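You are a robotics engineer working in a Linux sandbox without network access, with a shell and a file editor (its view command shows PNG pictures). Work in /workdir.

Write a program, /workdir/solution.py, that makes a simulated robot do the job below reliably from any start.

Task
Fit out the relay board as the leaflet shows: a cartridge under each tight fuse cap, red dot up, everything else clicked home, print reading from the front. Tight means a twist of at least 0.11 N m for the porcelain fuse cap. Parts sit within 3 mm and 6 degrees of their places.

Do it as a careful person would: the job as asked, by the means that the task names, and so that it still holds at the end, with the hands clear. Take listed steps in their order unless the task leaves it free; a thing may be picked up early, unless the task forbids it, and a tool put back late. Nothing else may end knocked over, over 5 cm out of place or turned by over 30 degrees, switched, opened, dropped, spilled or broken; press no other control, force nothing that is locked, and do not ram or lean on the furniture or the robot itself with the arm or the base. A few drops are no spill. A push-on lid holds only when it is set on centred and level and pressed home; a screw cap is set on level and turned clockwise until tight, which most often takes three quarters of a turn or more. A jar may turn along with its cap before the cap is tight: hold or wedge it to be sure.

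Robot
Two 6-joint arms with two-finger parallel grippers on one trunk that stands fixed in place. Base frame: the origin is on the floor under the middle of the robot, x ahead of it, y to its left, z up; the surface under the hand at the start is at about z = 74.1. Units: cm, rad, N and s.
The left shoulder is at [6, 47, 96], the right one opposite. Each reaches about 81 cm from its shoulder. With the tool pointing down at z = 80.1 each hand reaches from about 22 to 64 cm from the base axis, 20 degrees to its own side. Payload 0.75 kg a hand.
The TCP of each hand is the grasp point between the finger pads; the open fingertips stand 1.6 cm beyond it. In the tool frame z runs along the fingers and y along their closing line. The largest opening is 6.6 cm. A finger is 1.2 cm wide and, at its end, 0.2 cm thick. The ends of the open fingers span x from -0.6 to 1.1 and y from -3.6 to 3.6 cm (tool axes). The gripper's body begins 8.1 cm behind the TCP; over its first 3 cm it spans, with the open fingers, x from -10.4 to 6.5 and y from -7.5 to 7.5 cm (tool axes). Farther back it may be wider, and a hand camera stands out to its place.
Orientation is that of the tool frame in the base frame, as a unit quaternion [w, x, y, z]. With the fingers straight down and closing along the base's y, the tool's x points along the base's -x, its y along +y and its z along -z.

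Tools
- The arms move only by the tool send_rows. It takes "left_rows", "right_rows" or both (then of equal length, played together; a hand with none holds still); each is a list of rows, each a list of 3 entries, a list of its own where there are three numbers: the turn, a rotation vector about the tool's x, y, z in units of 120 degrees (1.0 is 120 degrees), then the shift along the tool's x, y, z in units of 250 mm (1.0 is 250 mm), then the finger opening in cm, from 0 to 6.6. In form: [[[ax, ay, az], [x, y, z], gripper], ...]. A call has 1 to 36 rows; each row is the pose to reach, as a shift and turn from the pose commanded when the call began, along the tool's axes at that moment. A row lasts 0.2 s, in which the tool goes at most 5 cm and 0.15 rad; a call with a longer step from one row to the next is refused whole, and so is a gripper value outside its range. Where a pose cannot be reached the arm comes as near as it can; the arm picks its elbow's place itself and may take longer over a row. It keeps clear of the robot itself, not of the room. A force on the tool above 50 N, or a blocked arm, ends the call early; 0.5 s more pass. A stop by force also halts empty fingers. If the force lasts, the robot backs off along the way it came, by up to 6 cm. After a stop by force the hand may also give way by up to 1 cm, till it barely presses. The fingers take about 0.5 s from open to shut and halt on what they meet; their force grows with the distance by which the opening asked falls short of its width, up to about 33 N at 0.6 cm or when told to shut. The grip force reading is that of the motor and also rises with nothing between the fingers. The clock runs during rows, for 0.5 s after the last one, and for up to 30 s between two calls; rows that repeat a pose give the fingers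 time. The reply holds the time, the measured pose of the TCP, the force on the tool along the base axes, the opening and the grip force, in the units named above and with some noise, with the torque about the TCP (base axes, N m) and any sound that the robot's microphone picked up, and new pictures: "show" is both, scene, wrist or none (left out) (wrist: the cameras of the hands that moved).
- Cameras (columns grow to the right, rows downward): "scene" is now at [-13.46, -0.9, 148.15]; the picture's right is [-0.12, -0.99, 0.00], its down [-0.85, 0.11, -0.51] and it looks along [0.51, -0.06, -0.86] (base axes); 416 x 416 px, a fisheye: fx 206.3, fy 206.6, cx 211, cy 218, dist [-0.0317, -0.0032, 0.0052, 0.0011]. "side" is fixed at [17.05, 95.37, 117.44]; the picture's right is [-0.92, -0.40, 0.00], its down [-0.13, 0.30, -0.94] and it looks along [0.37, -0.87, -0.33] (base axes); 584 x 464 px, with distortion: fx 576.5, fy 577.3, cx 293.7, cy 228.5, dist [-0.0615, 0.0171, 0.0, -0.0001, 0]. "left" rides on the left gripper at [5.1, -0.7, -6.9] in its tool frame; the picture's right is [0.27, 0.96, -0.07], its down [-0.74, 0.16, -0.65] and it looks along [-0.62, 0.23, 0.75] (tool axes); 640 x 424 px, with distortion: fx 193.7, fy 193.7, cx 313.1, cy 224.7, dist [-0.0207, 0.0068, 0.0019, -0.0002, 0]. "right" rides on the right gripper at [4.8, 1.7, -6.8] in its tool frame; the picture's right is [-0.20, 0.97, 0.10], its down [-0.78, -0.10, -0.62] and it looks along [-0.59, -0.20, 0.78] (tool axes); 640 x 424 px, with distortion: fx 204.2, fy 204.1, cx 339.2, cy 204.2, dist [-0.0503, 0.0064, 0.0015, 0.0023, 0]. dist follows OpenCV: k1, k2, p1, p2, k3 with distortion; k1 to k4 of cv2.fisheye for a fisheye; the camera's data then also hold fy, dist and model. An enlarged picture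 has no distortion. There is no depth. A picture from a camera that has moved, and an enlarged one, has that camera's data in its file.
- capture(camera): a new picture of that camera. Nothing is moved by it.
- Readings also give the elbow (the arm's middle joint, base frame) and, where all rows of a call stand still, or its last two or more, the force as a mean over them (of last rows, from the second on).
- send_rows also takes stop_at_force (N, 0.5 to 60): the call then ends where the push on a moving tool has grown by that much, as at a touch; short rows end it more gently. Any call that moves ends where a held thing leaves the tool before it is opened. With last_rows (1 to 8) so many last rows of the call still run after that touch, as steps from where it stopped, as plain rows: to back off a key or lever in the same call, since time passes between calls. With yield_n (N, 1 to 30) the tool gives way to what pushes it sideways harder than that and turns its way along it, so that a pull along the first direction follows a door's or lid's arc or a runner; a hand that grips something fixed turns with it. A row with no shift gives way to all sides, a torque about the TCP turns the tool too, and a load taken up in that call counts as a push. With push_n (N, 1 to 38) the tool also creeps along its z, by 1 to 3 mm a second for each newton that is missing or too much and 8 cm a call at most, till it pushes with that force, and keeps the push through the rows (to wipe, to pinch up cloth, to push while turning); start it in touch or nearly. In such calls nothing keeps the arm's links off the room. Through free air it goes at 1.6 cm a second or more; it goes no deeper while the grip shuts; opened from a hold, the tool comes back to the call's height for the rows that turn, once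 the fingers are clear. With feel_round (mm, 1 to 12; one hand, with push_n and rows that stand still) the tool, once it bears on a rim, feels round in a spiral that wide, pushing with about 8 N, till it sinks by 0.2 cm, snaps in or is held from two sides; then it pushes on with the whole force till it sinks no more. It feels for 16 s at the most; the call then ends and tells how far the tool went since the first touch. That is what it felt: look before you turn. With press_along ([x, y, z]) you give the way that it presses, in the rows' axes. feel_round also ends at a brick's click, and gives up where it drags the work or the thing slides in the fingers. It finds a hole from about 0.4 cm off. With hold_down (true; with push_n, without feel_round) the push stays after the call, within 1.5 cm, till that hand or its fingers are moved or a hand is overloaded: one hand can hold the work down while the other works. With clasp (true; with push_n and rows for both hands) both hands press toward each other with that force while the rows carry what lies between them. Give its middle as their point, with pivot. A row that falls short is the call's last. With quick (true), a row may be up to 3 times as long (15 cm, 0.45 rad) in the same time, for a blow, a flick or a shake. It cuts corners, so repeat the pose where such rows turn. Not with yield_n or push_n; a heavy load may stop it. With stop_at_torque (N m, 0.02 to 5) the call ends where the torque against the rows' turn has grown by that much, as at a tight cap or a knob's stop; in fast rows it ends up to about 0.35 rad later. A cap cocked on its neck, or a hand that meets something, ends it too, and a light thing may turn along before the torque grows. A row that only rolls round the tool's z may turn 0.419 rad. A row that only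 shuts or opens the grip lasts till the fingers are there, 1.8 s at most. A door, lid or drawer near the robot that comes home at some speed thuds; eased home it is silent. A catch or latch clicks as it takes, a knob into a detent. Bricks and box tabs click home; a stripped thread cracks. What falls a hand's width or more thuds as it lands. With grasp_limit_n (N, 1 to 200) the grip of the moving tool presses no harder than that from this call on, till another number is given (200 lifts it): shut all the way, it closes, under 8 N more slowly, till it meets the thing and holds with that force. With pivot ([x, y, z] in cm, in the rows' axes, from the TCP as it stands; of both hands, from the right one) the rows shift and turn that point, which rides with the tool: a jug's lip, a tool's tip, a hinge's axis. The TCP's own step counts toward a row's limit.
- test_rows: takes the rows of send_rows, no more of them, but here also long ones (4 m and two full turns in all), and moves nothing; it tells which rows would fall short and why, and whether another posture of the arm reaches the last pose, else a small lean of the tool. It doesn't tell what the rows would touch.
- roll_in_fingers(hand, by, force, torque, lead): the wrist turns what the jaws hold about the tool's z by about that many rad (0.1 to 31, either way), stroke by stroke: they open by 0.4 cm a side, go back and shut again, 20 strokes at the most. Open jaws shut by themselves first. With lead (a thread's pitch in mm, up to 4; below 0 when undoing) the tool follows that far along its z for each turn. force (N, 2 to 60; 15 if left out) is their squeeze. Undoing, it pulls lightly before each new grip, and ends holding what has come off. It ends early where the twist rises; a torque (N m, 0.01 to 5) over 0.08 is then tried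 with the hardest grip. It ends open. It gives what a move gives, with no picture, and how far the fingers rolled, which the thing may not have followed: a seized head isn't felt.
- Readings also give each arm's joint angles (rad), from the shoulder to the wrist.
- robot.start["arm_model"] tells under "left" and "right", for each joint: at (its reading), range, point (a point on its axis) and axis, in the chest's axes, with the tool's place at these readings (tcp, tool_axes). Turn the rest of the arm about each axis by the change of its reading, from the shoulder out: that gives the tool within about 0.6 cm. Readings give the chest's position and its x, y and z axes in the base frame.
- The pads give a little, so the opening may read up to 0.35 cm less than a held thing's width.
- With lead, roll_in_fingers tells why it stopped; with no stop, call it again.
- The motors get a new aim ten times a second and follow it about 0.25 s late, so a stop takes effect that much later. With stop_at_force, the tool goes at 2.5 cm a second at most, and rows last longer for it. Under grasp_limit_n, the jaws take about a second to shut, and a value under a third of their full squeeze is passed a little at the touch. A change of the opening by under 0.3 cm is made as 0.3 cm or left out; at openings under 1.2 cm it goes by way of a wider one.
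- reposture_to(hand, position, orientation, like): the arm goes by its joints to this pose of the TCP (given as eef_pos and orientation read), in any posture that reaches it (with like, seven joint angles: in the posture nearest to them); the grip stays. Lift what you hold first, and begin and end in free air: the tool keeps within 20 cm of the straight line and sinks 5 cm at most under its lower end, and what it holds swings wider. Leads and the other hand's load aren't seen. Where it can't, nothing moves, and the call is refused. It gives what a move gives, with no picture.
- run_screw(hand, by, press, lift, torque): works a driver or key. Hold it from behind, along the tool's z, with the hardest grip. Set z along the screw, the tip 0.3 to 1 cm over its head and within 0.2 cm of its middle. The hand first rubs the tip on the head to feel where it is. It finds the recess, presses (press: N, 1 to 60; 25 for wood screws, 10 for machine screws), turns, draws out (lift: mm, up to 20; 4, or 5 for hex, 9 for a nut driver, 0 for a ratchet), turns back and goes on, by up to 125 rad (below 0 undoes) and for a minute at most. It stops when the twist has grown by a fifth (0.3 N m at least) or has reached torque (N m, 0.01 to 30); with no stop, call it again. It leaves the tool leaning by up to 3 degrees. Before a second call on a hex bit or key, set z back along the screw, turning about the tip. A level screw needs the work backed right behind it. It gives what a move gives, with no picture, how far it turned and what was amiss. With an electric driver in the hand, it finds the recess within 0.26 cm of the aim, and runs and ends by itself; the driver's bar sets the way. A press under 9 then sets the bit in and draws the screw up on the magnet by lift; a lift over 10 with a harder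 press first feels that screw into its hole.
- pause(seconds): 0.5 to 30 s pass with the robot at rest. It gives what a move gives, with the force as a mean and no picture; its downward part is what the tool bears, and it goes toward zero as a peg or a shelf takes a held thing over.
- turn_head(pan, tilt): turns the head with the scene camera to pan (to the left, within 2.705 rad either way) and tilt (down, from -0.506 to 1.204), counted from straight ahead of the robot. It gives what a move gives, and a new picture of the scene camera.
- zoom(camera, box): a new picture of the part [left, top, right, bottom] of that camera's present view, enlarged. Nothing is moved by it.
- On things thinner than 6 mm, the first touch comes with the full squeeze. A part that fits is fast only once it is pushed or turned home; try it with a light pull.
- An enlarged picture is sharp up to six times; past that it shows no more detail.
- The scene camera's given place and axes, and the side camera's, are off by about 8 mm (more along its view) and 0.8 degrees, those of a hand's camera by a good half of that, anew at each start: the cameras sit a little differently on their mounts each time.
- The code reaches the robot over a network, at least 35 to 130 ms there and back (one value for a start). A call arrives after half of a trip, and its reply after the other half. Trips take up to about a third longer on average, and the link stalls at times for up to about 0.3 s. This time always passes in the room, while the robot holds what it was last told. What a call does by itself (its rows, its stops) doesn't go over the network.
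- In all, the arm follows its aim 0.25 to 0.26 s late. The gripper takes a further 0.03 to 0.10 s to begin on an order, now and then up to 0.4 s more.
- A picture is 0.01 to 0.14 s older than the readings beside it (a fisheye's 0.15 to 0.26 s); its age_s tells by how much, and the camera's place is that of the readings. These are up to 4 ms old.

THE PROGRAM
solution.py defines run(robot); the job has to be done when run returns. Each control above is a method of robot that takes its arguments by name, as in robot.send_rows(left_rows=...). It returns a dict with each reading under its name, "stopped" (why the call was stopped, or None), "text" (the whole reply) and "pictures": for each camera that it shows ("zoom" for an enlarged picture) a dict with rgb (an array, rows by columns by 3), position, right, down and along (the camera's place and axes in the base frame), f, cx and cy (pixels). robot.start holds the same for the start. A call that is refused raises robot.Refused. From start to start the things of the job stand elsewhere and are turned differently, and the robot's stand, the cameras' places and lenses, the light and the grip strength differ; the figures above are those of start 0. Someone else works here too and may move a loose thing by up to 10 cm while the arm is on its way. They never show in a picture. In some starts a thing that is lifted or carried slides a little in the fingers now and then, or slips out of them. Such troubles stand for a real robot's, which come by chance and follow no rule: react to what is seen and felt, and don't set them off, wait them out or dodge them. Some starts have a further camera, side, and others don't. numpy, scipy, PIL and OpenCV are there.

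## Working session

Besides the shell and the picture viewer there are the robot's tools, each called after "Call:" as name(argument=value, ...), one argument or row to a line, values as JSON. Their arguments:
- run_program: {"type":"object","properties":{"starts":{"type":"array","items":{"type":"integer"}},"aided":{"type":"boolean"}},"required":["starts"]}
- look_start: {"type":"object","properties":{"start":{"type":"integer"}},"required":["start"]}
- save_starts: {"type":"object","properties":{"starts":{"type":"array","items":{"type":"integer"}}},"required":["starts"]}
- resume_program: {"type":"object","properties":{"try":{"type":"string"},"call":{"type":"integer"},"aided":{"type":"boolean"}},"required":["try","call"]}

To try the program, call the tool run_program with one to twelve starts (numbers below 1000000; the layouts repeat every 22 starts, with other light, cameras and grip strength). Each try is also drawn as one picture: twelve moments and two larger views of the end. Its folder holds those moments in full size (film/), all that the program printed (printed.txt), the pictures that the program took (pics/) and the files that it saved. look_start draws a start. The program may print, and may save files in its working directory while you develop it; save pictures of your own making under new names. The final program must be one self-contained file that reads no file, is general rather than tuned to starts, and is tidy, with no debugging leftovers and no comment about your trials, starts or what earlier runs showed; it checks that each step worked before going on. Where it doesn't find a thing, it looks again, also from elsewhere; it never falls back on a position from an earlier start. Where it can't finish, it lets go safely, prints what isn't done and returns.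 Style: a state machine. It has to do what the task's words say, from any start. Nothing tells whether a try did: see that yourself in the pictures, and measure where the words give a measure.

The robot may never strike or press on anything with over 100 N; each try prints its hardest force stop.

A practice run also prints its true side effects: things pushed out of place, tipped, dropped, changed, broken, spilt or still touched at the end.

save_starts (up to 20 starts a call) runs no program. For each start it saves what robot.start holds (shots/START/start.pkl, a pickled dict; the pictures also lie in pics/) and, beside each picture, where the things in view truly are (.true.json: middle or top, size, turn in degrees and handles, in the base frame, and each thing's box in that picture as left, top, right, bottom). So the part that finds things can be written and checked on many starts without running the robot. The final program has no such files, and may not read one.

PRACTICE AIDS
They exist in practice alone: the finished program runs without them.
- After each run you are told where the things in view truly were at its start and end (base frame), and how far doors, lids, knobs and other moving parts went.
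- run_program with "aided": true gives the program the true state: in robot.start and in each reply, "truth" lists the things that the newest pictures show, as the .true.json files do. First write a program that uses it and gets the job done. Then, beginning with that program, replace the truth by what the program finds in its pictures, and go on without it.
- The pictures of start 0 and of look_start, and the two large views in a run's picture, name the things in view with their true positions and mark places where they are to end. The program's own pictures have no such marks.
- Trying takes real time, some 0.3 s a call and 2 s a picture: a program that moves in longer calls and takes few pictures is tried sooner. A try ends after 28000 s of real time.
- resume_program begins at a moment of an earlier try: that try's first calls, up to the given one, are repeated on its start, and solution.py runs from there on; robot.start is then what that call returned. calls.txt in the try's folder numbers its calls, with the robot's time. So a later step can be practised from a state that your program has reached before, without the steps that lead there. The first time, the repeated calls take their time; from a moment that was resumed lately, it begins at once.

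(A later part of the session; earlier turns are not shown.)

```bash
cd /workdir && cat src/a* src/b* && cat dev/lib.py dev/ed.py
```

```text
import collections
import dataclasses
import functools
import itertools
import operator

import cv2
import numpy as np
from scipy import fft
from scipy.optimize import least_squares
from scipy.spatial.transform import Rotation

cv2.setNumThreads(1)


# --------------------------------------------------------------------------- geometry
# Poses are 4 x 4 matrices, lengths are in cm and angles in rad.

DEG = np.pi / 180
inv = np.linalg.inv
norm = np.linalg.norm
first, second = operator.itemgetter(0), operator.itemgetter(1)


def pose(shift=(0, 0, 0), turn=(0, 0, 0)):
    """The pose with this origin and rotation vector."""
    result = np.eye(4)
    result[:3, :3] = cv2.Rodrigues(np.array(turn, float))[0]
    result[:3, 3] = shift
    return result


def shift(x=0.0, y=0.0, z=0.0):
    return pose((x, y, z))


def turn(x=0.0, y=0.0, z=0.0):
    return pose(turn=(x, y, z))


def to_vector(matrix):
    """A pose as six numbers: origin, then rotation vector."""
    return np.r_[matrix[:3, 3], Rotation.from_matrix(matrix[:3, :3]).as_rotvec()]


def from_vector(vector):
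    return pose(vector[:3], vector[3:])


def apply(matrix, points):
    return np.asarray(points, float) @ matrix[:3, :3].T + matrix[:3, 3]


def unit(vectors):
    return vectors / np.maximum(norm(vectors, axis=-1, keepdims=True), 1e-9)


def wrap(angle):
    return (angle + np.pi) % (2 * np.pi) - np.pi


def yaw_of(matrix):
    return np.arctan2(matrix[1, 0] - matrix[0, 1], matrix[0, 0] + matrix[1, 1])


def lean_of(matrix):
    return np.arccos(np.clip(matrix[2, 2], -1, 1))


def spread(shifts, turns, about=np.eye(4)):
    """Covariance of a pose that is uncertain by these cm and degrees along the axes of `about`."""
    axes, origin = about[:3, :3], about[:3, 3]
    carry = np.zeros((6, 6))
    carry[:3, :3] = carry[3:, 3:] = axes
    carry[:3, 3:] = np.cross(origin, axes.T).T
    sigma = np.r_[np.broadcast_to(shifts, 3), np.broadcast_to(turns, 3) * DEG]
    return carry @ np.diag(sigma ** 2) @ carry.T


# --------------------------------------------------------------------------- shapes

def rect(width, depth, z):
    return np.array([[-1, -1, 0], [1, -1, 0], [1, 1, 0], [-1, 1, 0]]) * [width / 2, depth / 2, 0] + [0, 0, z]


def disc(radius, z, corners=24):
    angle = np.arange(corners) * 2 * np.pi / corners
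    radius = radius / (1 - (np.pi / corners) ** 2 / 3)
    return np.c_[radius * np.cos(angle), radius * np.sin(angle), np.full(corners, z)]


def lattice(low, high, step):
    """Points all over the faces of a box."""
    ticks = [np.linspace(a, b, int((b - a) / step) + 2) for a, b in zip(low, high)]
    points = np.stack(np.meshgrid(*ticks), -1).reshape(-1, 3)
    return points[(np.isclose(points, low) | np.isclose(points, high)).any(1)]


class Shape:
    """A thing's looks: flat coloured faces and the edges between them. Its `solids` are what is in the way."""

    def __init__(self):
        self.points, self.faces, self.colours, self.solids, self.ragged = [], [], [], [], []

    def loft(self, rings, colours, at=(0, 0)):
        """Skins a stack of rings and closes its ends; `at` is an x, y offset or a pose."""
        place = at if np.ndim(at) == 2 else shift(*at)
        colours = np.broadcast_to(colours, (len(rings), 3))
        first, count = len(self.points), len(rings[0])
        self.points += list(apply(place, np.concatenate(rings)))
        for level, colour in enumerate(colours[:-1]):
            low = first + level * count
            for i in range(count):
                j = (i + 1) % count
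                self.faces.append([low + i, low + j, low + count + j, low + count + i])
                self.colours.append(colour)
        self.faces.append(list(range(len(self.points) - count, len(self.points))))
        self.colours.append(colours[-1])
        if len(rings) > 1:
            self.faces.append(list(range(first, first + count))[::-1])
            self.colours.append(colours[0])
        low, high = np.min(self.points[first:], 0), np.max(self.points[first:], 0)
        if (high - low > (1.2, 1.2, 0.3)).all():
            self.solid(low, high, count > 4)

    def solid(self, low, high, is_round=False):
        """Adds a block: its middle, its half sizes and the radius of its upright edges."""
        half = np.subtract(high, low) / 2
        self.solids.append(np.r_[low + half, half, half[0] * is_round])

    def box(self, width, depth, low, high, colour, at=(0, 0), bevel=0.0):
        rings = [rect(width, depth, low), rect(width, depth, high - bevel)]
        if bevel:
            rings.append(rect(width - 2 * bevel, depth - 2 * bevel, high))
        self.loft(rings, colour, at)

    def lettering(self, width, height, place):
        """A line of print: a grey patch without clear edges."""
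        self.ragged.append(len(self.faces))
        self.loft([rect(width, height, 0)], (140, 140, 135), place)

    def hull(self, size=1.0):
        return self.middle + size * (lattice(self.low, self.high, 1.2) - self.middle)

    def level(self, place):
        """The base's axes at the shape's middle, in the shape's own axes."""
        return inv(place) @ pose(apply(place, self.middle))

    def turned(self, place, x=0.0, y=0.0, z=0.0):
        """A pose of the shape, turned about the base's axes through its middle."""
        return place @ self.level(place) @ turn(x, y, z) @ inv(self.level(place))

    def finish(self, scale=1.0):
        self.points, self.solids = np.array(self.points) * scale, np.array(self.solids) * scale
        self.low, self.high = self.points.min(0), self.points.max(0)
        self.middle = np.array([0, 0, (self.low[2] + self.high[2]) / 2])
        self.radius = norm(self.points - self.middle, axis=1).max()
        self.colours = np.array(self.colours, np.float32)
        self.anchors = np.array([face[0] for face in self.faces])
        a, b, c = (self.points[[face[k * len(face) // 3] for face in self.faces]] for k in range(3))
        self.normals = unit(np.cross(b - a, c - a))
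        sides = {}
        for index, face in enumerate(self.faces):
            for edge in zip(face, face[1:] + face[:1]):
                sides.setdefault(tuple(sorted(edge)), []).append(index)
        self.edges = np.array(list(sides))
        self.sides = np.array([(pair[0], pair[-1]) for pair in sides.values()])
        left, right = self.sides.T
        self.marked = ((left == right) | ((self.normals[left] * self.normals[right]).sum(1) < 0.85)
                       | (self.colours[left] != self.colours[right]).any(1)) & ~np.isin(left, self.ragged)
        self.corners = np.concatenate(self.faces)
        self.starts = np.cumsum([0] + [len(face) for face in self.faces[:-1]])
        return self
import os;os.environ['OPENBLAS_NUM_THREADS']='1'
"""dev loader: builds the sources with tunable numbers"""
import re,glob,sys,types,numpy as np,json,cv2,pickle,time,os
PAT=re.compile(r'(?<![\w])_\((-?[\d.]+)\)')
def source(upto='z'):
    return ''.join(open(f).read() for f in sorted(glob.glob('/workdir/src/*.py')) if os.path.basename(f)[0]<=upto)
def plain(src): return PAT.sub(r'\1',src)
def module(upto='z'):
    m=types.ModuleType('S');sys.modules['S']=m;src=plain(source(upto));open('/workdir/tmp/_S.py','w').write(src)
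    exec(compile(src,'/workdir/tmp/_S.py','exec'),m.__dict__);return m
class Tun:
    def __init__(s,S):
        s.S=S;s.text=open('/workdir/src/c_models.py').read()
        ms=list(PAT.finditer(s.text));s.v=np.array([float(m.group(1)) for m in ms])
        s.line=[s.text[:m.start()].count('\n')+1 for m in ms]
        k=iter(range(9999));s.code=compile(PAT.sub(lambda m:'_V[%d]'%next(k),s.text),'models','exec')
    def make(s,expr,v=None,scale=1.):
        g=dict(s.S.__dict__);g['_V']=s.v if v is None else v;exec(s.code,g);return eval(expr,g).finish(scale)
    def jac(s,expr):
        p0=s.make(expr).points;J={}
        for i in range(len(s.v)):
            v=s.v.copy();v[i]+=1e-3
            g=dict(s.S.__dict__);g['_V']=v;exec(s.code,g);d=(np.array(eval(expr,g).points)-p0)/1e-3
            if abs(d).max()>1e-6:J[i]=d
        return J
    def save(s):
        k=iter(range(9999));open('/workdir/src/c_models.py','w').write(PAT.sub(lambda m:'_(%s)'%(round(float(s.v[next(k)]),3)+0.0),s.text))
def load(f):
    c=json.load(open(f[:-4]+'.json'))
    c={k:(np.array(v) if isinstance(v,list) else v) for k,v in c.items()}
    c['rgb']=cv2.imread(f)[...,::-1].copy();c['file']=f
    return c
def groups(run,S):
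    """views grouped by camera pose"""
    G=[]
    for f in sorted(glob.glob(f'/workdir/runs/{run}/pics/*.png'),key=lambda f:int(os.path.basename(f).split('_')[0])):
        c=load(f)
        if c.get('model')=='fisheye': continue
        if c.get('model')=='radial':
            K=np.array([[c['f'],0,c['cx']-.5],[0,c['fy'],c['cy']-.5],[0,0,1]]);I=K.copy();I[1,1]=c['f']
            c['rgb']=cv2.remap(c['rgb'],*cv2.initUndistortRectifyMap(K,c['dist'].astype(float),None,I,c['rgb'].shape[1::-1],cv2.CV_32FC1),cv2.INTER_CUBIC,borderMode=cv2.BORDER_REPLICATE)
        v=S.View.of(c);v.given=v.camera.copy();v.name=run[:3]+'/'+os.path.basename(f)[:-4]
        for g in G[::-1][:1]+[g for g in G if 'side' in g[0].name]:
            if 'zoom' in f and np.linalg.norm(g[0].given[:3,3]-v.given[:3,3])<0.3: g.append(v);break
        else: G.append([v])
    return G
def overlay(S,view,things,k=1,others=()):
    im=cv2.resize(view.rgb.clip(0,255).astype(np.uint8),None,fx=k,fy=k,interpolation=cv2.INTER_CUBIC)
    for shape,T in things:
        o=S.Outline(view,shape,T,others,step=3./min(k,1.5));m=o.search(T,3).misses(T)
        for p,e in zip(view.pixels(S.apply(T,o.points)),m):
            cv2.circle(im,tuple((((p+.5)*k-.5)*16).astype(int).tolist()),10,(0,255,0) if abs(e)<1 else (255,0,0),-1,cv2.LINE_AA,4)
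    cv2.putText(im,getattr(view,'name',''),(2,12),0,0.45,(255,255,0),1)
    return im
def mont(ims,cols,out='/workdir/tmp/m.png'):
    h=max(i.shape[0] for i in ims);w=max(i.shape[1] for i in ims)
    M=np.zeros((h*((len(ims)+cols-1)//cols),w*cols,3),np.uint8)
    for k,i in enumerate(ims): M[k//cols*h:k//cols*h+i.shape[0],k%cols*w:k%cols*w+i.shape[1]]=np.clip(i,0,255)
    cv2.imwrite(out,M[...,::-1])
np.set_printoptions(precision=2,suppress=True,linewidth=170)
AB={'auxiliary contact block':'aux','blue plug-in relay':'B','orange plug-in relay':'O','duct cover':'duct','fuse cartridge':'ca','green terminal block':'gT','orange terminal block':'oT','plug-in timer':'T','porcelain fuse cap':'cap'}
def truth0(s):
    th={}
    for f in glob.glob(f'/workdir/shots/{s}/pics/*.true.json'):
        for t in json.load(open(f))['things']: th[(t['name'],tuple(t['centre']))]=t
    return list(th.values())
def snaps(run,S):
    out=[]
    for d in pickle.load(open(f'/workdir/runs/{run}/snap.pkl','rb')):
        d=types.SimpleNamespace(**d);un=lambda v:S.View(cv2.imdecode(v[0],1),*v[1:])
        d.get=(lambda d=d:un(d.view)) if hasattr(d,'view') else (lambda d=d:[un(v) for v in d.tiles]);out.append(d)
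    return out
_B={}
def bench_of(d,S):
    if d.scale not in _B: _B[d.scale]=S.Bench();_B[d.scale].resize(d.scale)
    b=_B[d.scale];b.board=d.board;b.parts=[S.Part(b.kinds[k],P,s) for k,P,s in d.parts];return b
def crop(im,w,h): H,W=im.shape[:2];return im[max(H//2-h//2,0):H//2+h//2,max(W//2-w//2,0):W//2+w//2]
def job_at(run,n,S=None):
    """the Job as it was at the last state line <= n (module incl. debug layer)"""
    m=types.ModuleType('S');sys.modules['S']=m;src=plain(source())+'\n'+open('/workdir/dev/dbg.py').read().replace("open('log.txt','a').write(LOG[-1]+'\\n')","print(LOG[-1])")
    open('/workdir/tmp/_D.py','w').write(src);exec(compile(src,'/workdir/tmp/_D.py','exec'),m.__dict__)
    st=pickle.load(open(f'/workdir/runs/{run}/states.pkl','rb'));n=max(k for k in st if k<=n)
    robot=types.SimpleNamespace(start=pickle.load(open(f'/workdir/shots/{int(run.split("start")[1])%22}/start.pkl','rb')))
    j=m.Job(robot);j.state=m.restore(j,st[n],st.get(-1)).__name__;return m,j
"""tiny patch helper: ed(file, old, new)"""
def ed(f,old,new):
    import glob
    f=glob.glob(f'/workdir/src/{f}_*.py')[0] if len(f)==1 else f
    s=open(f).read();assert s.count(old)==1,(f,s.count(old),old[:60]);open(f,'w').write(s.replace(old,new))
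def edfun(f,name,new):
    """replace a whole def (or class) by name"""
    import glob,ast
    f=glob.glob(f'/workdir/src/{f}_*.py')[0] if len(f)==1 else f
    s=open(f).read();n=[x for x in ast.walk(ast.parse(s)) if getattr(x,'name',None)==name and isinstance(x,(ast.FunctionDef,ast.ClassDef))];assert len(n)==1,(name,len(n))
    L=s.split('\n');a=min([n[0].lineno]+[d.lineno for d in n[0].decorator_list]);L[a-1:n[0].end_lineno]=new.strip('\n').split('\n');open(f,'w').write('\n'.join(L))
```

```bash
cd /workdir && python tmp/p1.py 029_start51:1060 029_start53:1000 029_start54:1010 029_start49:470; cat > tmp/p2.py <<'E'
import sys;sys.path.insert(0,'dev')
from lib import *
ims=[]
for a in sys.argv[1:]:
    run,n=a.split(':');S,j=job_at(run,int(n));b=j.bench
    for p in [p for p in b.parts if p.has_fallen]:
        print(a,p.kind.name);print((S.inv(b.board)@p.place)[:3],S.apply(S.inv(b.board),p.middle),p.kind.shape.low,p.kind.shape.high)
        ds=[d for d in snaps(run,S) if hasattr(d,'found') and d.n<=int(n)];d=ds[-1]
        for v in d.get()[1:]:
            v=v.towards(p.middle,28,6);ims.append(overlay(S,v,[p.thing],1,b.scene(p)))
mont(ims,4)
E
python tmp/p2.py 029_start51:1060 029_start53:1000 029_start54:1010 029_start49:470
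```

```text
029_start51:1060 orange relay {'reach': 1777, 'fing': 143} [[-0.26, 2.2, -0.59, -0.68], [-0.26, 2.2, 0.59, -0.68], [-0.25, 2.8, 0.64, -0.7]] None
029_start53:1000 orange relay {'reach': 853, 'fing': 131} [[-0.27, 4.2, -0.39, -0.83], [-0.26, 4.2, -0.39, -0.9], [-0.25, 4.2, 0.39, -0.9]] None
029_start54:1010 blue relay {'reach': 876, 'fing': 108} [[-0.12, 2.5, -0.0, -0.94], [0.05, 2.5, 0.0, -0.86], [0.05, 2.5, -0.0, -0.86]] None
029_start54:1010 orange relay {'fing': 422, 'reach': 562} [[-0.46, 1.9, 0.21, -0.98], [-0.46, 1.9, 0.21, -0.86], [-0.32, 3.8, 0.54, -0.81]] None
029_start49:470 fuse cap {'reach': 6625, 'fing': 143} [] None
029_start51:1060 orange relay
[[ 0.64  0.74  0.2  -5.3 ]
 [ 0.49 -0.19 -0.85 -1.16]
 [-0.59  0.64 -0.48  3.75]] [-4.86 -2.98  2.72] [-1.09 -1.4   0.  ] [1.09 1.4  4.27]
029_start53:1000 orange relay
[[ 0.47 -0.03  0.88 -7.66]
 [-0.54 -0.8   0.26 -4.19]
 [ 0.7  -0.59 -0.39  3.46]] [-5.79 -3.64  2.62] [-1.08 -1.39  0.  ] [1.08 1.39 4.24]
029_start54:1010 blue relay
[[  0.22  -0.59   0.78 -10.91]
 [  0.16   0.81   0.57   2.31]
 [ -0.96   0.     0.27   0.79]] [-9.43  3.39  1.3 ] [-0.97 -1.24  0.  ] [0.97 1.24 3.8 ]
029_start54:1010 orange relay
[[-0.01 -0.55  0.83 -6.58]
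 [-0.98  0.18  0.11 -4.08]
 [-0.21 -0.81 -0.54  3.25]] [-4.99 -3.87  2.23] [-0.97 -1.24  0.  ] [0.97 1.24 3.8 ]
029_start49:470 fuse cap
[[ 0.04  0.2  -0.98 -0.8 ]
 [ 0.05  0.98  0.2  14.4 ]
 [ 1.   -0.06  0.02  0.46]] [-2.9  14.84  0.51] [-1.73 -1.73  0.07] [1.73 1.73 4.24]
```

View /workdir/tmp/m.png

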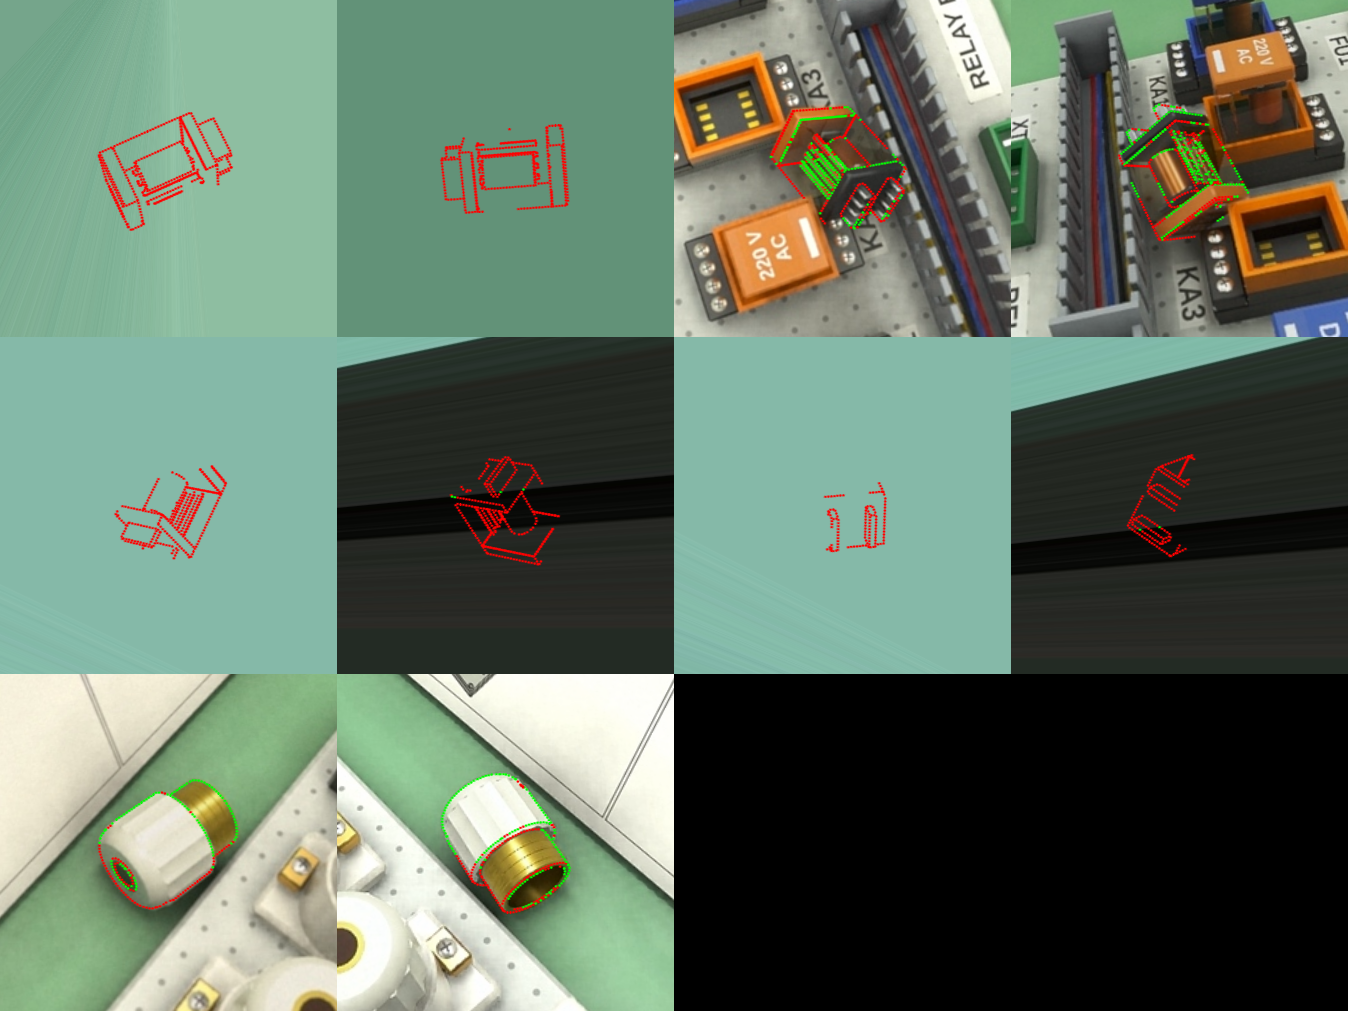

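```bash
cd /workdir && cat > tmp/e1.py <<'E'
import sys;sys.path.insert(0,'dev')
from ed import *
ed('g','''    width: float
    cost: float


@dataclasses.dataclass(eq=False)
class Move:
    """Taking a part to a goal. `spin` is the turn of its symmetry at which it is taken."""''','''    width: float
    cost: float
    slack: float = 0.0  # how much wider the part is between the fingers till they have turned it straight


@dataclasses.dataclass(eq=False)
class Move:
    """Taking a part to a goal. It is taken at the turn `spin`: one of its symmetry, or one that the fingers give it."""''')
ed('g','''def suited(picks''','''def askew_picks(part, arms, obstacles):
    """(cost, grasp, spin) of grasps that meet the faces of a wedged box askew, and turn it straight as they shut."""
    shape = part.kind.shape
    skin = lattice(shape.low, shape.high, 0.2)
    for yaw, tilt, roll in itertools.product(range(0, 360, 10), range(-30, 46, 15), (-20, -10, 0, 10, 20)):
        middle = inv(part.place) @ hand_pose(part.middle, yaw, tilt) @ turn(x=roll * DEG)
        face = np.sign(middle[:3, 1]) * (np.abs(middle[:3, 1]) > np.cos(35 * DEG))
        width, skew = abs(face @ (shape.high - shape.low)), np.cross(middle[:3, 1], face)
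        for along, back in itertools.product((0, -0.6, 0.6), (0, 0.5, 1.0)) if width else ():
            x, y, z = apply(inv(middle), skin).T
            across = y[(np.abs(x - along) < 0.7) & (z + back < 0.9)]
            pads = middle @ shift(along, (across.min() + across.max()) / 2, -back)
            offset = (pads[:3, 3] - shape.middle) * (face == 0)
            straight = pose(shape.middle + offset, unit(skew) * np.arcsin(norm(skew))) @ pose(-pads[:3, 3]) @ pads
            slack, tool = max(np.ptp(across) - width - FINGER_ROOM, 0), part.place @ pads @ pose(-PAD)
            for arm in arms if (np.abs(offset) < shape.high - shape.middle - 0.2).all() else ():
                grasp = Grasp(arm, straight @ pose(-PAD), width, 2 + 20 * skew @ skew + 2 * offset @ offset, slack)
                yield grasp.cost + strain(arm, tool, width + slack + 2 * FINGER_ROOM, obstacles), grasp, pads @ inv(straight)


def suited(picks''')
ed('g','''    picks, stands = best_picks(part, grasps, obstacles), free_spots(kind, [upright], obstacles)
''','''    picks, stands = best_picks(part, grasps, obstacles), free_spots(kind, [upright], obstacles)
    if picks[0][0] > 2 * DETOUR and kind.sides == 1:
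        picks = sorted([*picks, *askew_picks(part, arms, obstacles)], key=first)
''')
ed('h','''        width, obstacles = self.move.grasp.width, self.bench.obstacles(self.move.part)
        gaps''','''        width, obstacles = self.move.grasp.width + self.move.grasp.slack, self.bench.obstacles(self.move.part)
        gaps''')
E
python tmp/e1.py; cat > tmp/p3.py <<'E'
import sys;sys.path.insert(0,'dev')
from lib import *
for a in sys.argv[1:]:
    run,n=a.split(':');S,j=job_at(run,int(n));b=j.bench
    for p in [p for p in b.parts if p.has_fallen and p.kind.sides==1]:
        ob=b.obstacles(p);t=time.time();P=sorted(S.askew_picks(p,j.arms,ob),key=S.first);print(a,p.kind.name,len(P),sum(np.isfinite(x[0]) for x in P),'%.1fs'%(time.time()-t))
        def show(c,g,sp):
            T=p.place@sp@g.pose;print('   cost %.1f g %.1f w %.1f slack %.2f skew %.0f'%(c,g.cost,g.width,g.slack,np.linalg.norm(S.to_vector(sp)[3:])/S.DEG),g.arm.name,'room %.2f'%ob.clearance(S.apply(T,S.finger_points(round(g.width+g.slack+.8,1))),1),S.apply(g.pose,S.PAD)-p.kind.shape.middle,T[2,:3])
        for x in P[:3]: show(*x)
        t=time.time();m=S.plan_righting(b,j.arms,p);print('  ->',m and (m.purpose,m.cost,m.goal[2]),'%.1fs'%(time.time()-t))
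        if m: show(m.cost,m.grasp,m.spin)
E
python tmp/p3.py 029_start51:1060 029_start53:1000 029_start54:1010
```

```text
029_start51:1060 orange relay 7628 22 1.2s
   cost 9.8 g 8.5 w 2.8 slack 0.32 skew 29 left room 0.45 [-0.81  0.   -0.46] [-0.   -0.34 -0.94]
   cost 10.0 g 8.5 w 2.8 slack 0.32 skew 29 left room 0.42 [-0.81  0.   -0.46] [-0.    0.34 -0.94]
   cost 11.0 g 8.8 w 2.8 slack 0.41 skew 33 left room 0.32 [-0.63  0.    0.26] [-0.    0.17 -0.98]
  -> ('stage', np.float64(9.566875266489236), array([-1.  ,  0.  ,  0.  , 74.41])) 6.8s
   cost 9.6 g 8.5 w 2.8 slack 0.32 skew 29 left room 0.45 [-0.81  0.   -0.46] [-0.   -0.34 -0.94]
029_start53:1000 orange relay 7382 208 1.5s
   cost 6.7 g 5.8 w 4.2 slack 0.01 skew 18 left room 0.52 [ 0.77 -0.6   0.  ] [-0.    0.17 -0.98]
   cost 7.0 g 6.3 w 4.2 slack 0.23 skew 26 left room 0.57 [ 0.41 -0.18  0.  ] [-0.26 -0.   -0.97]
   cost 7.1 g 5.8 w 4.2 slack 0.01 skew 18 left room 0.44 [ 0.77 -0.6   0.  ] [-0.   -0.17 -0.98]
  -> ('stage', np.float64(8.042807056642912), array([ 1.  ,  0.  ,  0.  , 75.63])) 7.9s
   cost 8.0 g 5.8 w 4.2 slack 0.01 skew 18 left room 0.52 [ 0.77 -0.6   0.  ] [-0.    0.17 -0.98]
029_start54:1010 blue relay 9518 13 1.6s
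   cost 9.3 g 7.7 w 3.8 slack 0.34 skew 29 left room 0.39 [-0.58  0.47  0.  ] [-0.26 -0.17 -0.95]
   cost 9.7 g 7.7 w 3.8 slack 0.34 skew 29 left room 0.33 [-0.58  0.47  0.  ] [ 0.26  0.17 -0.95]
   cost 9.8 g 8.1 w 3.8 slack 0.47 skew 30 left room 0.38 [-0.58  0.45  0.  ] [ 0.26 -0.   -0.97]
  -> ('stage', np.float64(10.139902661711604), array([-1.  ,  0.  ,  0.  , 75.76])) 6.3s
   cost 10.1 g 7.7 w 3.8 slack 0.34 skew 29 left room 0.39 [-0.58  0.47  0.  ] [-0.26 -0.17 -0.95]
029_start54:1010 orange relay 8852 50 1.7s
   cost 8.3 g 7.7 w 3.8 slack 0.06 skew 23 left room 0.60 [-0.56 -0.99  0.  ] [-0.26  0.17 -0.95]
   cost 8.5 g 7.7 w 3.8 slack 0.06 skew 23 left room 0.55 [-0.56 -0.99  0.  ] [ 0.26 -0.17 -0.95]
   cost 9.3 g 6.4 w 3.8 slack 0.33 skew 24 left room 0.22 [-0.43 -0.6   0.  ] [-0.5   0.15 -0.85]
  -> ('stage', np.float64(9.762362132471608), array([ 0.  , -1.  ,  0.  , 76.03])) 7.4s
   cost 9.8 g 7.7 w 3.8 slack 0.06 skew 23 left room 0.60 [-0.56 -0.99  0.  ] [-0.26  0.17 -0.95]
```

```bash
cd /workdir && cat > tmp/e2.py <<'E'
import sys;sys.path.insert(0,'dev')
from ed import *
edfun('h','is_holding','''
    def is_holding(self):
        if self.hold is None or self.arm.opening > 0:
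            return False
        return -0.5 < self.arm.width - self.move.grasp.width < 0.3 + self.move.grasp.slack
''')
edfun('f','redness','''
def redness(view, place, shape):
    """How red the middle of a part's top is."""
    red, green, _ = np.log(sample(view.rgb, view.pixels(apply(place, disc(0.2, shape.high[2])))[None])[0].T + 12)
    return (red - green).max()


def dot_on_top(view, place, part):
    """A cartridge's pose, turned end for end if need be: by an end that is in view, else as it was known to lie."""
    shape = part.kind.shape
    ways = [place, place @ pose(2 * shape.middle, (np.pi, 0, 0))]
    for way, other in (ways, ways[::-1]):
        if (inv(way) @ view.camera)[2, 3] > shape.high[2] + 2:
            return way if redness(view, way, shape) > 0.2 else other
    return max(ways, key=lambda way: way[:3, 2] @ part.place[:3, 2])
''')
ed('h','''        if part.kind.make is cartridge_shape and (inv(place) @ view.camera)[2, 3] > shape.high[2] + 2:
            if redness(view, place, shape) < 0.2:
                place = place @ pose(2 * shape.middle, (np.pi, 0, 0))
''','''        if part.kind.make is cartridge_shape:
            place = dot_on_top(view, place, part)
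''')
E
python tmp/e2.py; grep -n -A14 "inspect fuse cartridge" runs/029_start51/log.txt | grep -E "inspect|seen|red" | head -50; cat runs/02[89]*/log.txt | grep "  red" | awk '{printf "%.1f\n",$2}' | sort -n | uniq -c | tr '\n' ' '
```

```text
10:#52 t85 r229 inspect fuse cartridge fit left cost 2.63 tilt 40 [55.53 29.99]
11-  seen 1.63 [1.4 0.0 -0.0 -0.0 -0.0 -0.0] lean 0
12-  red 0.90
20:#78 t143 r306 inspect fuse cartridge fit left cost 2.63 tilt 40 [47.12 31.72]
21-  seen 1.78 [1.5 0.9 0.0 -0.0 -0.0 0.0] lean 0
22-  red 0.82
42:#119 t199 r350 inspect fuse cartridge fit left cost 2.12 tilt 30 [54.69 24.63]
43-  seen 1.76 [1.4 3.3 -0.0 0.0 0.0 0.0] lean 0
44-  red 0.88
67:#149 t244 r417 inspect fuse cartridge stage left cost 5.78 tilt 85 [50.34 22.98]
68-  seen 1.45 [-1.0 -0.4 0.3 0.1 0.2 0.0] sure, lean 90
78:#169 t294 r478 inspect fuse cartridge stage left cost 1.78 tilt -45 [24.76 -1.29]
79-  seen 1.33 [0.0 0.1 56.1 179.4 0.0 0.0] lean 90
81:#172 t305 r530 inspect fuse cartridge stage right cost 5.80 tilt -85 [29.47  1.38]
82-  seen 1.51 [0.0 0.6 1.8 -0.2 -0.0 0.0] lean 90
92:#192 t356 r556 inspect fuse cartridge stage left cost 1.79 tilt -45 [32.   -2.58]
93-  seen 1.63 [-0.0 0.5 55.7 -179.8 -0.0 -0.0] lean 90
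95:#195 t371 r564 inspect fuse cartridge stage right cost 5.21 tilt -45 [32.07  2.85]
96-  seen 1.51 [-0.1 -0.0 56.0 179.4 0.0 0.3] lean 90
98:#198 t386 r574 inspect fuse cartridge stage left cost 2.60 tilt -45 [32.11 -2.54]
99-  seen 1.59 [0.2 -0.4 51.4 -179.7 -0.0 0.6] lean 90
101:#201 t401 r584 inspect fuse cartridge stage right cost 5.98 tilt -45 [32.06  2.64]
102-  seen 1.50 [0.1 -0.2 52.5 -180.0 -0.0 0.4] lean 90
104:#204 t416 r596 inspect fuse cartridge stage left cost 2.68 tilt -45 [32.11 -2.5 ]
105-  seen 1.54 [0.0 0.1 -2.0 -0.1 -0.0 -0.0] lean 90
106-  red 0.74
116:#230 t463 r633 inspect fuse cartridge fit left cost 1.71 tilt 20 [27.  0.]
117-  seen 1.65 [-0.4 -3.4 -0.0 0.0 -0.0 0.0] lean 0
118-  red 0.79
      1 -0.2       1 0.2       1 0.3       1 0.5       4 0.6       7 0.7      12 0.8      21 0.9       9 1.0       8 1.1       9 1.2       3 1.4 
```

```bash
cd /workdir && grep -B2 -E "  red (-|0\.[0-5])" runs/02[5689]*/log.txt | grep -E "inspect|red" | cut -c1-140; grep -n -A12 "def cartridge_shape" src/c*; cat tmp/v1.py
```

```text
runs/026_start25/log.txt-#145 t227 r341 inspect fuse cartridge stage left cost 5.85 tilt 55 [48.75 30.01]
runs/026_start25/log.txt:  red 0.34
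runs/026_start32/log.txt-#147 t262 r378 inspect fuse cartridge stage left cost 2.11 tilt 55 [30.85 16.01]
runs/026_start32/log.txt:  red 0.27
runs/026_start32/log.txt-#149 t268 r384 inspect fuse cartridge stage left cost 2.05 tilt 55 [31.9  15.48]
runs/026_start32/log.txt:  red 0.23
runs/028_start41/log.txt-#52 t86 r225 inspect fuse cartridge fit left cost 1.97 tilt 25 [57.98 33.94]
runs/028_start41/log.txt:  red 0.59
runs/028_start41/log.txt-#93 t158 r269 inspect fuse cartridge fit left cost 1.50 tilt 15 [51.01 40.22]
runs/028_start41/log.txt:  red 0.48
runs/028_start41/log.txt-#131 t200 r299 inspect fuse cartridge fit left cost 1.23 tilt 5 [46.39 39.46]
runs/028_start41/log.txt:  red 0.27
runs/028_start46/log.txt-#139 t206 r276 inspect fuse cartridge fit left cost 2.22 tilt 5 [44.23 28.01]
runs/028_start46/log.txt:  red 0.55
runs/029_start56/log.txt-#153 t244 r460 inspect fuse cartridge stage left cost 5.56 tilt -45 [46.4  27.04]
runs/029_start56/log.txt:  red -0.17
runs/029_start56/log.txt-#172 t303 r526 inspect fuse cartridge stage left cost 3.80 tilt 55 [31.95 15.49]
runs/029_start56/log.txt:  red 0.25
83:def cartridge_shape():
84-    shape = Shape()
85-    radius, top = _(1.053), _(5.008)
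86-    shape.loft([disc(radius, z) for z in (_(-0.041), _(0.787), _(2.215), _(2.809), _(4.302), top - 0.1)]
87-               + [disc(radius - _(0.092), top), disc(_(0.366), top)],
88-               [(190, 235, 205), (285, 285, 270), (225, 70, 85), (285, 285, 270), (190, 235, 205), STEEL, WHITE, RED])
89-    return shape
90-
91-
92-def cap_shape():
93-    shape = Shape()
94-    thread, body, skirt, top = _(1.335), _(1.68), _(1.54), _(4.134)
95-    porcelain = [(thread, skirt), (body, skirt), (body, 3.25), (1.61, 3.45), (_(1.59), 3.72), (_(1.52), 3.93),
import sys;sys.path.insert(0,'dev')
from lib import *
S=module('h');ims=[]
for a in sys.argv[2:]:
    run,n=a.split(':');run=run if '_' in run else '017_start'+run
    d=[d for d in snaps(run,S) if d.n>=int(n) and hasattr(d,'view')][0];b=bench_of(d,S);v=d.get();v.name=f'{a} #{d.n}'
    p=b.parts[d.cur];P=p.place if d.hold is None else d.tool@d.hold
    ims.append(overlay(S,v,[(p.kind.shape,P)],1,[(S.fingers_shape(d.width),d.tool),*b.scene(p)]));print(a,d.scale,v.size)
mont(ims,int(sys.argv[1]))
```

```bash
cd /workdir && cat > tmp/p4.py <<'E'
import sys;sys.path.insert(0,'dev')
from lib import *
S=module('h');ims=[]
for a in '026_start25:146 026_start32:148 026_start32:150 028_start41:132 028_start41:94 028_start46:140 029_start56:154 029_start56:173'.split():
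    run,n=a.split(':')
    d=[d for d in snaps(run,S) if d.n>=int(n) and hasattr(d,'view')][0];b=bench_of(d,S);v=d.get()
    p=b.parts[d.cur];sh=p.kind.shape;o=[(S.fingers_shape(d.width),d.tool),*b.scene(p)]
    sc,P=S.recognise(v,p.kind,p.place,2,o)
    ways=[P,P@S.pose(2*sh.middle,(np.pi,0,0))];P=max(ways,key=lambda w:(S.inv(w)@v.camera)[2,3])
    def r(rad):
        c=np.log(S.sample(v.rgb,v.pixels(S.apply(P,S.disc(rad,sh.high[2])))[None])[0].T+12);return c[0]-c[1]
    print(a,'%.2f'%sc,(S.inv(P)@v.camera)[:3,3],'%.2f %.2f ring %.2f'%(r(.2).max(),np.median(r(.2)),np.median(r(.65))))
    w=v.towards(S.apply(P,(0,0,sh.high[2])),50,2.5);im=w.rgb.clip(0,255).astype(np.uint8).copy()
    for q in w.pixels(S.apply(P,S.disc(.2,sh.high[2])))[::3]: cv2.circle(im,tuple(q.astype(int).tolist()),1,(0,0,255),-1)
    ims.append(im)
mont(ims,4)
E
python tmp/p4.py
```

```text
026_start25:146 1.52 [-14.82   1.74   7.21] 0.18 -0.07 ring -0.26
026_start32:148 1.60 [ -0.45 -14.26   7.47] 0.23 -0.05 ring -0.32
026_start32:150 1.60 [-0.8  14.2   7.52] 0.18 0.15 ring -0.34
028_start41:132 1.55 [-5.53 -1.38 16.63] 0.27 0.24 ring 0.00
028_start41:94 1.66 [-7.65 -1.55 15.6 ] 0.48 0.45 ring 0.00
028_start46:140 1.71 [-6.57 -1.46 17.08] 0.55 0.53 ring -0.03
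029_start56:154 1.55 [ 6.77 -1.73 15.18] -0.10 -0.18 ring -0.11
029_start56:173 1.56 [-12.95  -1.82   7.36] 0.23 0.16 ring -0.29
```

View /workdir/tmp/m.png

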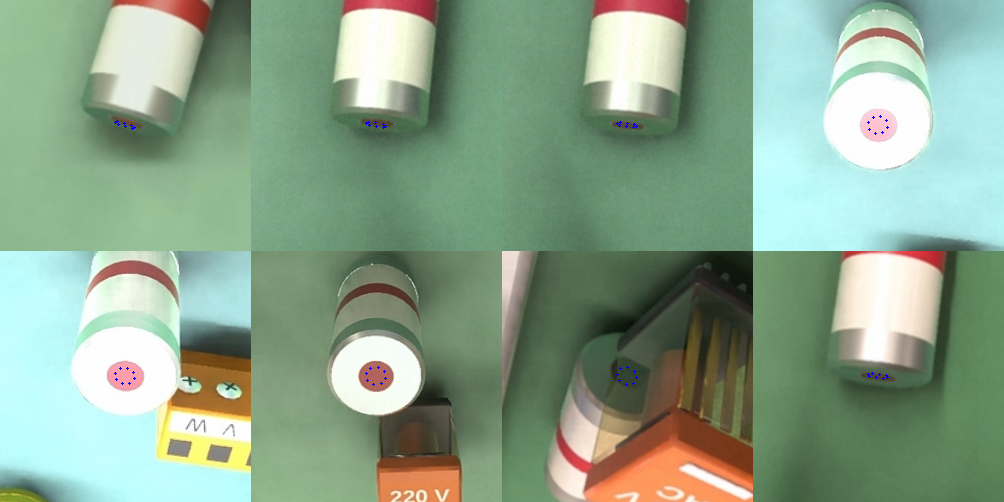

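```bash
cd /workdir && cat > tmp/e3.py <<'E'
import sys;sys.path.insert(0,'dev')
from ed import *
edfun('f','redness','''
def redness(view, place, shape):
    """How much redder the middle of a part's top is than grey, and than the rest of that top."""
    rings = np.array([view.pixels(apply(place, disc(radius, shape.high[2]))) for radius in (0.2, 0.7)])
    colours = np.log(sample(view.rgb, rings) + 12)
    middle, rest = colours[..., 0] - colours[..., 1]
    return middle.max() - max(np.percentile(rest, 75), 0)
''')
ed('f','redness(view, way, shape) > 0.2','redness(view, way, shape) > 0.12')
ed('h','''        lost_at = bench.lost_at.get(kind, bench.board[:3, 3])
''','''        lost_at = bench.lost_at.get(kind, bench.board[:3, 3])
        bench.parts = [part for part in bench.parts if part.examinations or part not in bench.loose(kind)]
''')
ed('h','''                break
        return self.choose

    def choose''','''                return self.choose
        return self.survey

    def choose''')
ed('h','''        """Looks for a missing part with the hand cameras: where the bench has changed, then all over it."""''',
'''        """Looks for a missing or doubtful part with the hand cameras: where the bench has changed, then all over it."""''')
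ed('h','''            loose = [part for part in bench.parts if part.kind is kind and not part.seat]
''','''            loose = bench.loose(kind)
''')
ed('h','''                return self.search if bench.missing(kind) else self.survey''','''                return self.search if bench.missing(kind) or self.searches[kind] == SEARCHES and not all(
                    part.examinations for part in loose) else self.survey''')
ed('f','''    def missing(self, kind):''','''    def loose(self, kind):
        return [part for part in self.parts if part.kind is kind and not part.seat]

    def missing(self, kind):''')
E
python tmp/e3.py; grep -n "^#" runs/029_start53/log.txt | awk 'NR>1' | grep -B6 -A6 " search" | tail -60 | cut -c1-110
```

```text
184:#545 t1131 r1220 take
185:#559 t1145 r1228 carry
187:#561 t1152 r1233 set_down
191:#565 t1157 r1237 release
--
195:#571 t1172 r1246 look_again
198:#577 t1192 r1293 choose
199:#577 t1192 r1295 inspect contact block stage right cost 0.66 tilt -35 [ 31.14 -10.28]
201:#580 t1226 r1310 look_again
204:#586 t1246 r1370 survey
206:#597 t1273 r1423 choose
207:#597 t1273 r1423 search
209:#604 t1317 r1531 choose
210:#604 t1317 r1534 inspect contact block stage right cost 0.38 tilt -35 [ 31.22 -10.33]
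212:#607 t1355 r1551 take
213:#614 t1364 r1556 carry
215:#617 t1375 r1564 set_down
219:#623 t1382 r1570 release
--
285:#764 t1626 r1773 insert
286:#765 t1627 r1774 fasten
287:#765 t1627 r1774 press
293:#769 t1634 r1779 release
294:#772 t1639 r1782 verify
297:#774 t1639 r1783 choose
298:#774 t1639 r1783 search
300:#778 t1649 r1831 choose
301:#778 t1649 r1832 inspect timer stage right cost 0.57 tilt 65 [ 51.15 -18.06]
303:#780 t1675 r1843 take
304:#784 t1681 r1846 carry
306:#787 t1694 r1856 set_down
310:#791 t1699 r1860 release
--
413:#969 t1978 r2111 insert
414:#970 t1979 r2112 fasten
415:#970 t1979 r2112 press
423:#976 t1989 r2122 release
424:#982 t1996 r2125 verify
427:#984 t1996 r2127 choose
428:#984 t1996 r2128 search
431:#993 t2049 r2294 choose
432:#993 t2049 r2310 survey
434:#1004 t2085 r2331 choose
435:#1004 t2085 r2336 inspect duct cover drag right cost 12.13 tilt 28 [ 61.64 -17.19]
437:#1006 t2099 r2341 drag
438:#1011 t2108 r2347 survey
--
1047:#1890 t3314 r3464 inspect orange terminal block fit left cost 1.60 tilt 5 [30.05 30.19]
1049:#1892 t3323 r3469 take
1050:#1899 t3332 r3474 carry
1052:#1900 t3334 r3475 recover
1053:#1903 t3338 r3477 survey
1055:#1914 t3342 r3493 choose
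1056:#1914 t3342 r3498 search
1058:#1919 t3373 r3531 choose
1059:#1919 t3373 r3537 inspect orange terminal block stage left cost 1.79 tilt 55 [30.88 27.48]
1061:#1921 t3403 r3548 take
1062:#1936 t3419 r3555 carry
1064:#1939 t3428 r3561 set_down
1068:#1945 t3434 r3565 release
```

```bash
cd /workdir && cat > dev/stop.py <<'E'
@wrapm(Job,'choose')
def _(s,go):
    return go() if any('relay' in k.name for k,_ in s.open_seats()) else s.finish
LIMIT=2400
E
python dev/build.py dev/dbg.py dev/stop.py 029_start53:984; grep -n "^#" runs/029_start51/log.txt | grep -E "search|recover" | tail -8; grep -n "^#" runs/029_start54/log.txt | grep -E "search|recover" | tail -12
```

```text
200:#630 t1250 r1225 recover
204:#643 t1259 r1254 search
213:#658 t1329 r1350 recover
217:#672 t1338 r1395 search
279:#791 t1574 r1638 recover
383:#966 t1796 r1832 recover
410:#1026 t1873 r1908 search
426:#1073 t2135 r2428 recover
174:#595 t1175 r1256 recover
217:#680 t1289 r1362 recover
244:#725 t1356 r1454 search
299:#813 t1575 r1741 recover
328:#855 t1637 r1819 search
336:#892 t1776 r2116 recover
351:#936 t1825 r2207 recover
380:#980 t1895 r2323 search
393:#1019 t2084 r2559 recover
418:#1090 t2209 r2682 recover
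554:#1356 t2610 r3113 recover
585:#1438 t2709 r3209 recover
```

Call:
resume_program(
  try="029_start53",
  call=984,
)

```text
start 53: the program ran to its end; ended at 2498 s after 188 calls; force stops 0; side effects: none; picture: runs/030_start53/film.png
truly, at the start (base frame, cm): fuse cartridge middle [44.7, 32.1, 77.0], turned -86.0 degrees; fuse cartridge middle [54.3, 32.5, 77.0], turned -71.0 degrees; fuse cartridge middle [50.9, 46.1, 77.0], turned -107.0 degrees; porcelain fuse cap middle [60.8, 33.5, 76.5], turned -116.0 degrees; porcelain fuse cap middle [67.8, 38.2, 76.5], turned -10.0 degrees; porcelain fuse cap middle [61.8, 48.1, 76.5], turned -15.0 degrees; blue plug-in relay middle [37.9, 28.4, 76.5], turned -127.0 degrees; orange plug-in relay middle [37.2, 37.2, 76.5], turned -111.0 degrees; orange plug-in relay middle [49.0, 29.9, 76.5], turned -110.0 degrees; blue plug-in relay middle [42.1, 37.4, 76.5], turned -107.0 degrees; plug-in timer middle [31.1, -0.6, 77.8], turned -78.0 degrees; plug-in timer middle [46.7, -22.7, 77.8], turned -99.0 degrees; auxiliary contact block middle [50.4, -10.0, 76.2], turned -100.0 degrees; green terminal block middle [45.5, 43.6, 75.9], turned -109.0 degrees; orange terminal block middle [29.9, 30.5, 75.9], turned -103.0 degrees; duct cover middle [61.7, -17.2, 75.0], turned -60.0 degrees
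truly, at the end (base frame, cm): fuse cartridge middle [58.8, 24.7, 79.0], turned -111.0 degrees; fuse cartridge middle [59.5, 18.4, 79.0], turned -95.0 degrees; fuse cartridge middle [60.2, 12.3, 79.0], turned 169.0 degrees; porcelain fuse cap middle [58.8, 24.7, 80.1], turned 172.0 degrees; porcelain fuse cap middle [60.1, 12.3, 80.1], turned 162.0 degrees; porcelain fuse cap middle [59.5, 18.5, 80.1], turned 171.0 degrees; blue plug-in relay middle [50.0, 23.8, 78.8], turned -84.0 degrees; orange plug-in relay middle [50.6, 18.2, 78.8], turned -84.0 degrees; orange plug-in relay middle [51.2, 12.6, 78.8], turned -84.0 degrees; blue plug-in relay middle [51.8, 7.0, 78.8], turned -84.0 degrees; plug-in timer middle [61.6, -1.7, 80.1], turned -84.0 degrees; plug-in timer middle [52.9, -2.6, 80.1], turned -84.0 degrees; auxiliary contact block middle [60.9, 5.6, 83.9], turned -83.0 degrees; green terminal block middle [45.5, 43.6, 75.9], turned -109.0 degrees; orange terminal block middle [29.9, 30.5, 75.9], turned -103.0 degrees; duct cover middle [61.7, -17.3, 75.0], turned -60.0 degrees
Not done: duct cover 1 of 2.
Not done: duct cover 2 of 2.
Not done: green terminal block 1 of 1.
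Not done: orange terminal block 1 of 1.
```

```bash
cd /workdir && grep -vE "push|bring|board" runs/030_start53/log.txt | cut -c1-130 | grep -E "inspect|hold|SETBACK|VERD|ident|seen" | head -40; python dev/build.py dev/dbg.py dev/stop.py 029_start51:1026
```

```text
  ident 1.24 orange relay [49.05 13.42 78.76] [47.77 15.55 78.46] lean 113
#1079 t2288 r1247 inspect orange relay stage left cost 7.96 tilt -0 [47.04 17.36]
  seen 1.03 [-0.3 -0.5 0.4 0.2 0.2 -0.1] sure, lean 113
  hold [-0.6 0.1 0.9 -0.1 0.1 -0.2] 0.50 0.56 w 4.46 4.24
  hold [-0.6 0.2 0.1 -0.1 0.1 -0.3] 0.50 0.57 w 4.46 4.24
#1098 t2353 r1283 inspect orange relay stage right cost 1.54 tilt 55 [25.17  1.06]
  seen 1.56 [0.0 1.0 -0.5 -0.4 0.0 0.0] lean 90
  hold [0.2 -0.4 -0.6 -0.2 -0.1 -0.1] 0.64 0.65 w 2.67 2.77
  hold [0.2 -0.6 0.4 -0.1 -0.1 -0.1] 0.65 0.66 w 2.67 2.77
#1121 t2400 r1315 inspect orange relay stage right cost 3.30 tilt 10 [ 27. -12.]
  seen 1.66 [-2.2 0.8 -0.0 -0.0 0.0 0.1] lean 0
  hold [-0.5 0.9 -0.2 0.2 0.0 -0.1] 0.73 0.79 w 2.05 2.16
  hold [0.3 0.2 -0.0 -0.2 0.0 -0.0] 0.71 0.74 w 2.05 2.16
#1137 t2428 r1339 inspect orange relay fit left cost 0.30 tilt 10 [27.  0.]
  seen 1.71 [-0.7 -1.3 -0.0 -0.0 0.0 0.6] lean 0
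  hold [-0.0 -0.0 -0.4 -0.2 -0.1 0.0] 0.70 0.74 w 2.05 2.16
  hold [0.2 -0.2 -0.4 -0.1 -0.0 0.0] 0.69 0.73 w 2.05 2.16
  VERDICT orange relay ok [-0.27 -0.01 -0.09  0.03  0.07  0.09] 0.75 True
```

Call:
resume_program(
  try="029_start51",
  call=1026,
)

```text
start 51: the program ran to its end; ended at 2526 s after 204 calls; force stops 0; side effects: none; picture: runs/031_start51/film.png
truly, at the start (base frame, cm): fuse cartridge middle [54.5, 25.3, 75.8], turned -106.0 degrees; fuse cartridge middle [55.3, 30.7, 75.8], turned -114.0 degrees; fuse cartridge middle [46.9, 32.3, 75.8], turned -96.0 degrees; porcelain fuse cap middle [63.4, 23.5, 75.4], turned -91.0 degrees; porcelain fuse cap middle [63.1, 31.2, 75.4], turned -78.0 degrees; porcelain fuse cap middle [64.5, 41.2, 75.4], turned -36.0 degrees; blue plug-in relay middle [31.3, 20.2, 75.4], turned -76.0 degrees; orange plug-in relay middle [32.5, 30.3, 75.4], turned -95.0 degrees; orange plug-in relay middle [40.3, 24.0, 75.4], turned -76.0 degrees; blue plug-in relay middle [47.4, 26.0, 75.4], turned -120.0 degrees; plug-in timer middle [31.4, -15.9, 76.7], turned -70.0 degrees; plug-in timer middle [38.9, -31.9, 76.7], turned -72.0 degrees; auxiliary contact block middle [47.4, -19.7, 75.1], turned -107.0 degrees; green terminal block middle [43.7, 41.5, 74.8], turned -50.0 degrees; orange terminal block middle [54.3, 36.4, 74.8], turned -119.0 degrees; duct cover middle [58.4, -27.4, 73.9], turned -67.0 degrees
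truly, at the end (base frame, cm): fuse cartridge middle [60.0, 10.6, 77.9], turned -152.0 degrees; fuse cartridge middle [60.0, 16.8, 77.9], turned 134.0 degrees; fuse cartridge middle [60.0, 4.3, 77.9], turned -155.0 degrees; porcelain fuse cap middle [60.0, 10.6, 79.0], turned 146.0 degrees; porcelain fuse cap middle [60.0, 4.3, 79.0], turned 70.0 degrees; porcelain fuse cap middle [60.0, 16.8, 79.0], turned 137.0 degrees; blue plug-in relay middle [51.2, 16.9, 77.7], turned -90.0 degrees; orange plug-in relay middle [51.2, 11.3, 77.7], turned -90.0 degrees; orange plug-in relay middle [51.1, 5.6, 77.7], turned -90.0 degrees; blue plug-in relay middle [51.1, 0.1, 77.7], turned -90.0 degrees; plug-in timer middle [59.9, -9.7, 79.0], turned -91.0 degrees; plug-in timer middle [51.0, -9.7, 79.0], turned -91.0 degrees; auxiliary contact block middle [59.9, -2.4, 82.8], turned -91.0 degrees; green terminal block middle [43.7, 41.5, 74.8], turned -50.0 degrees; orange terminal block middle [54.3, 36.4, 74.8], turned -119.0 degrees; duct cover middle [58.4, -27.4, 73.9], turned -67.0 degrees
Not done: duct cover 1 of 2.
Not done: duct cover 2 of 2.
Not done: green terminal block 1 of 1.
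Not done: orange terminal block 1 of 1.
```

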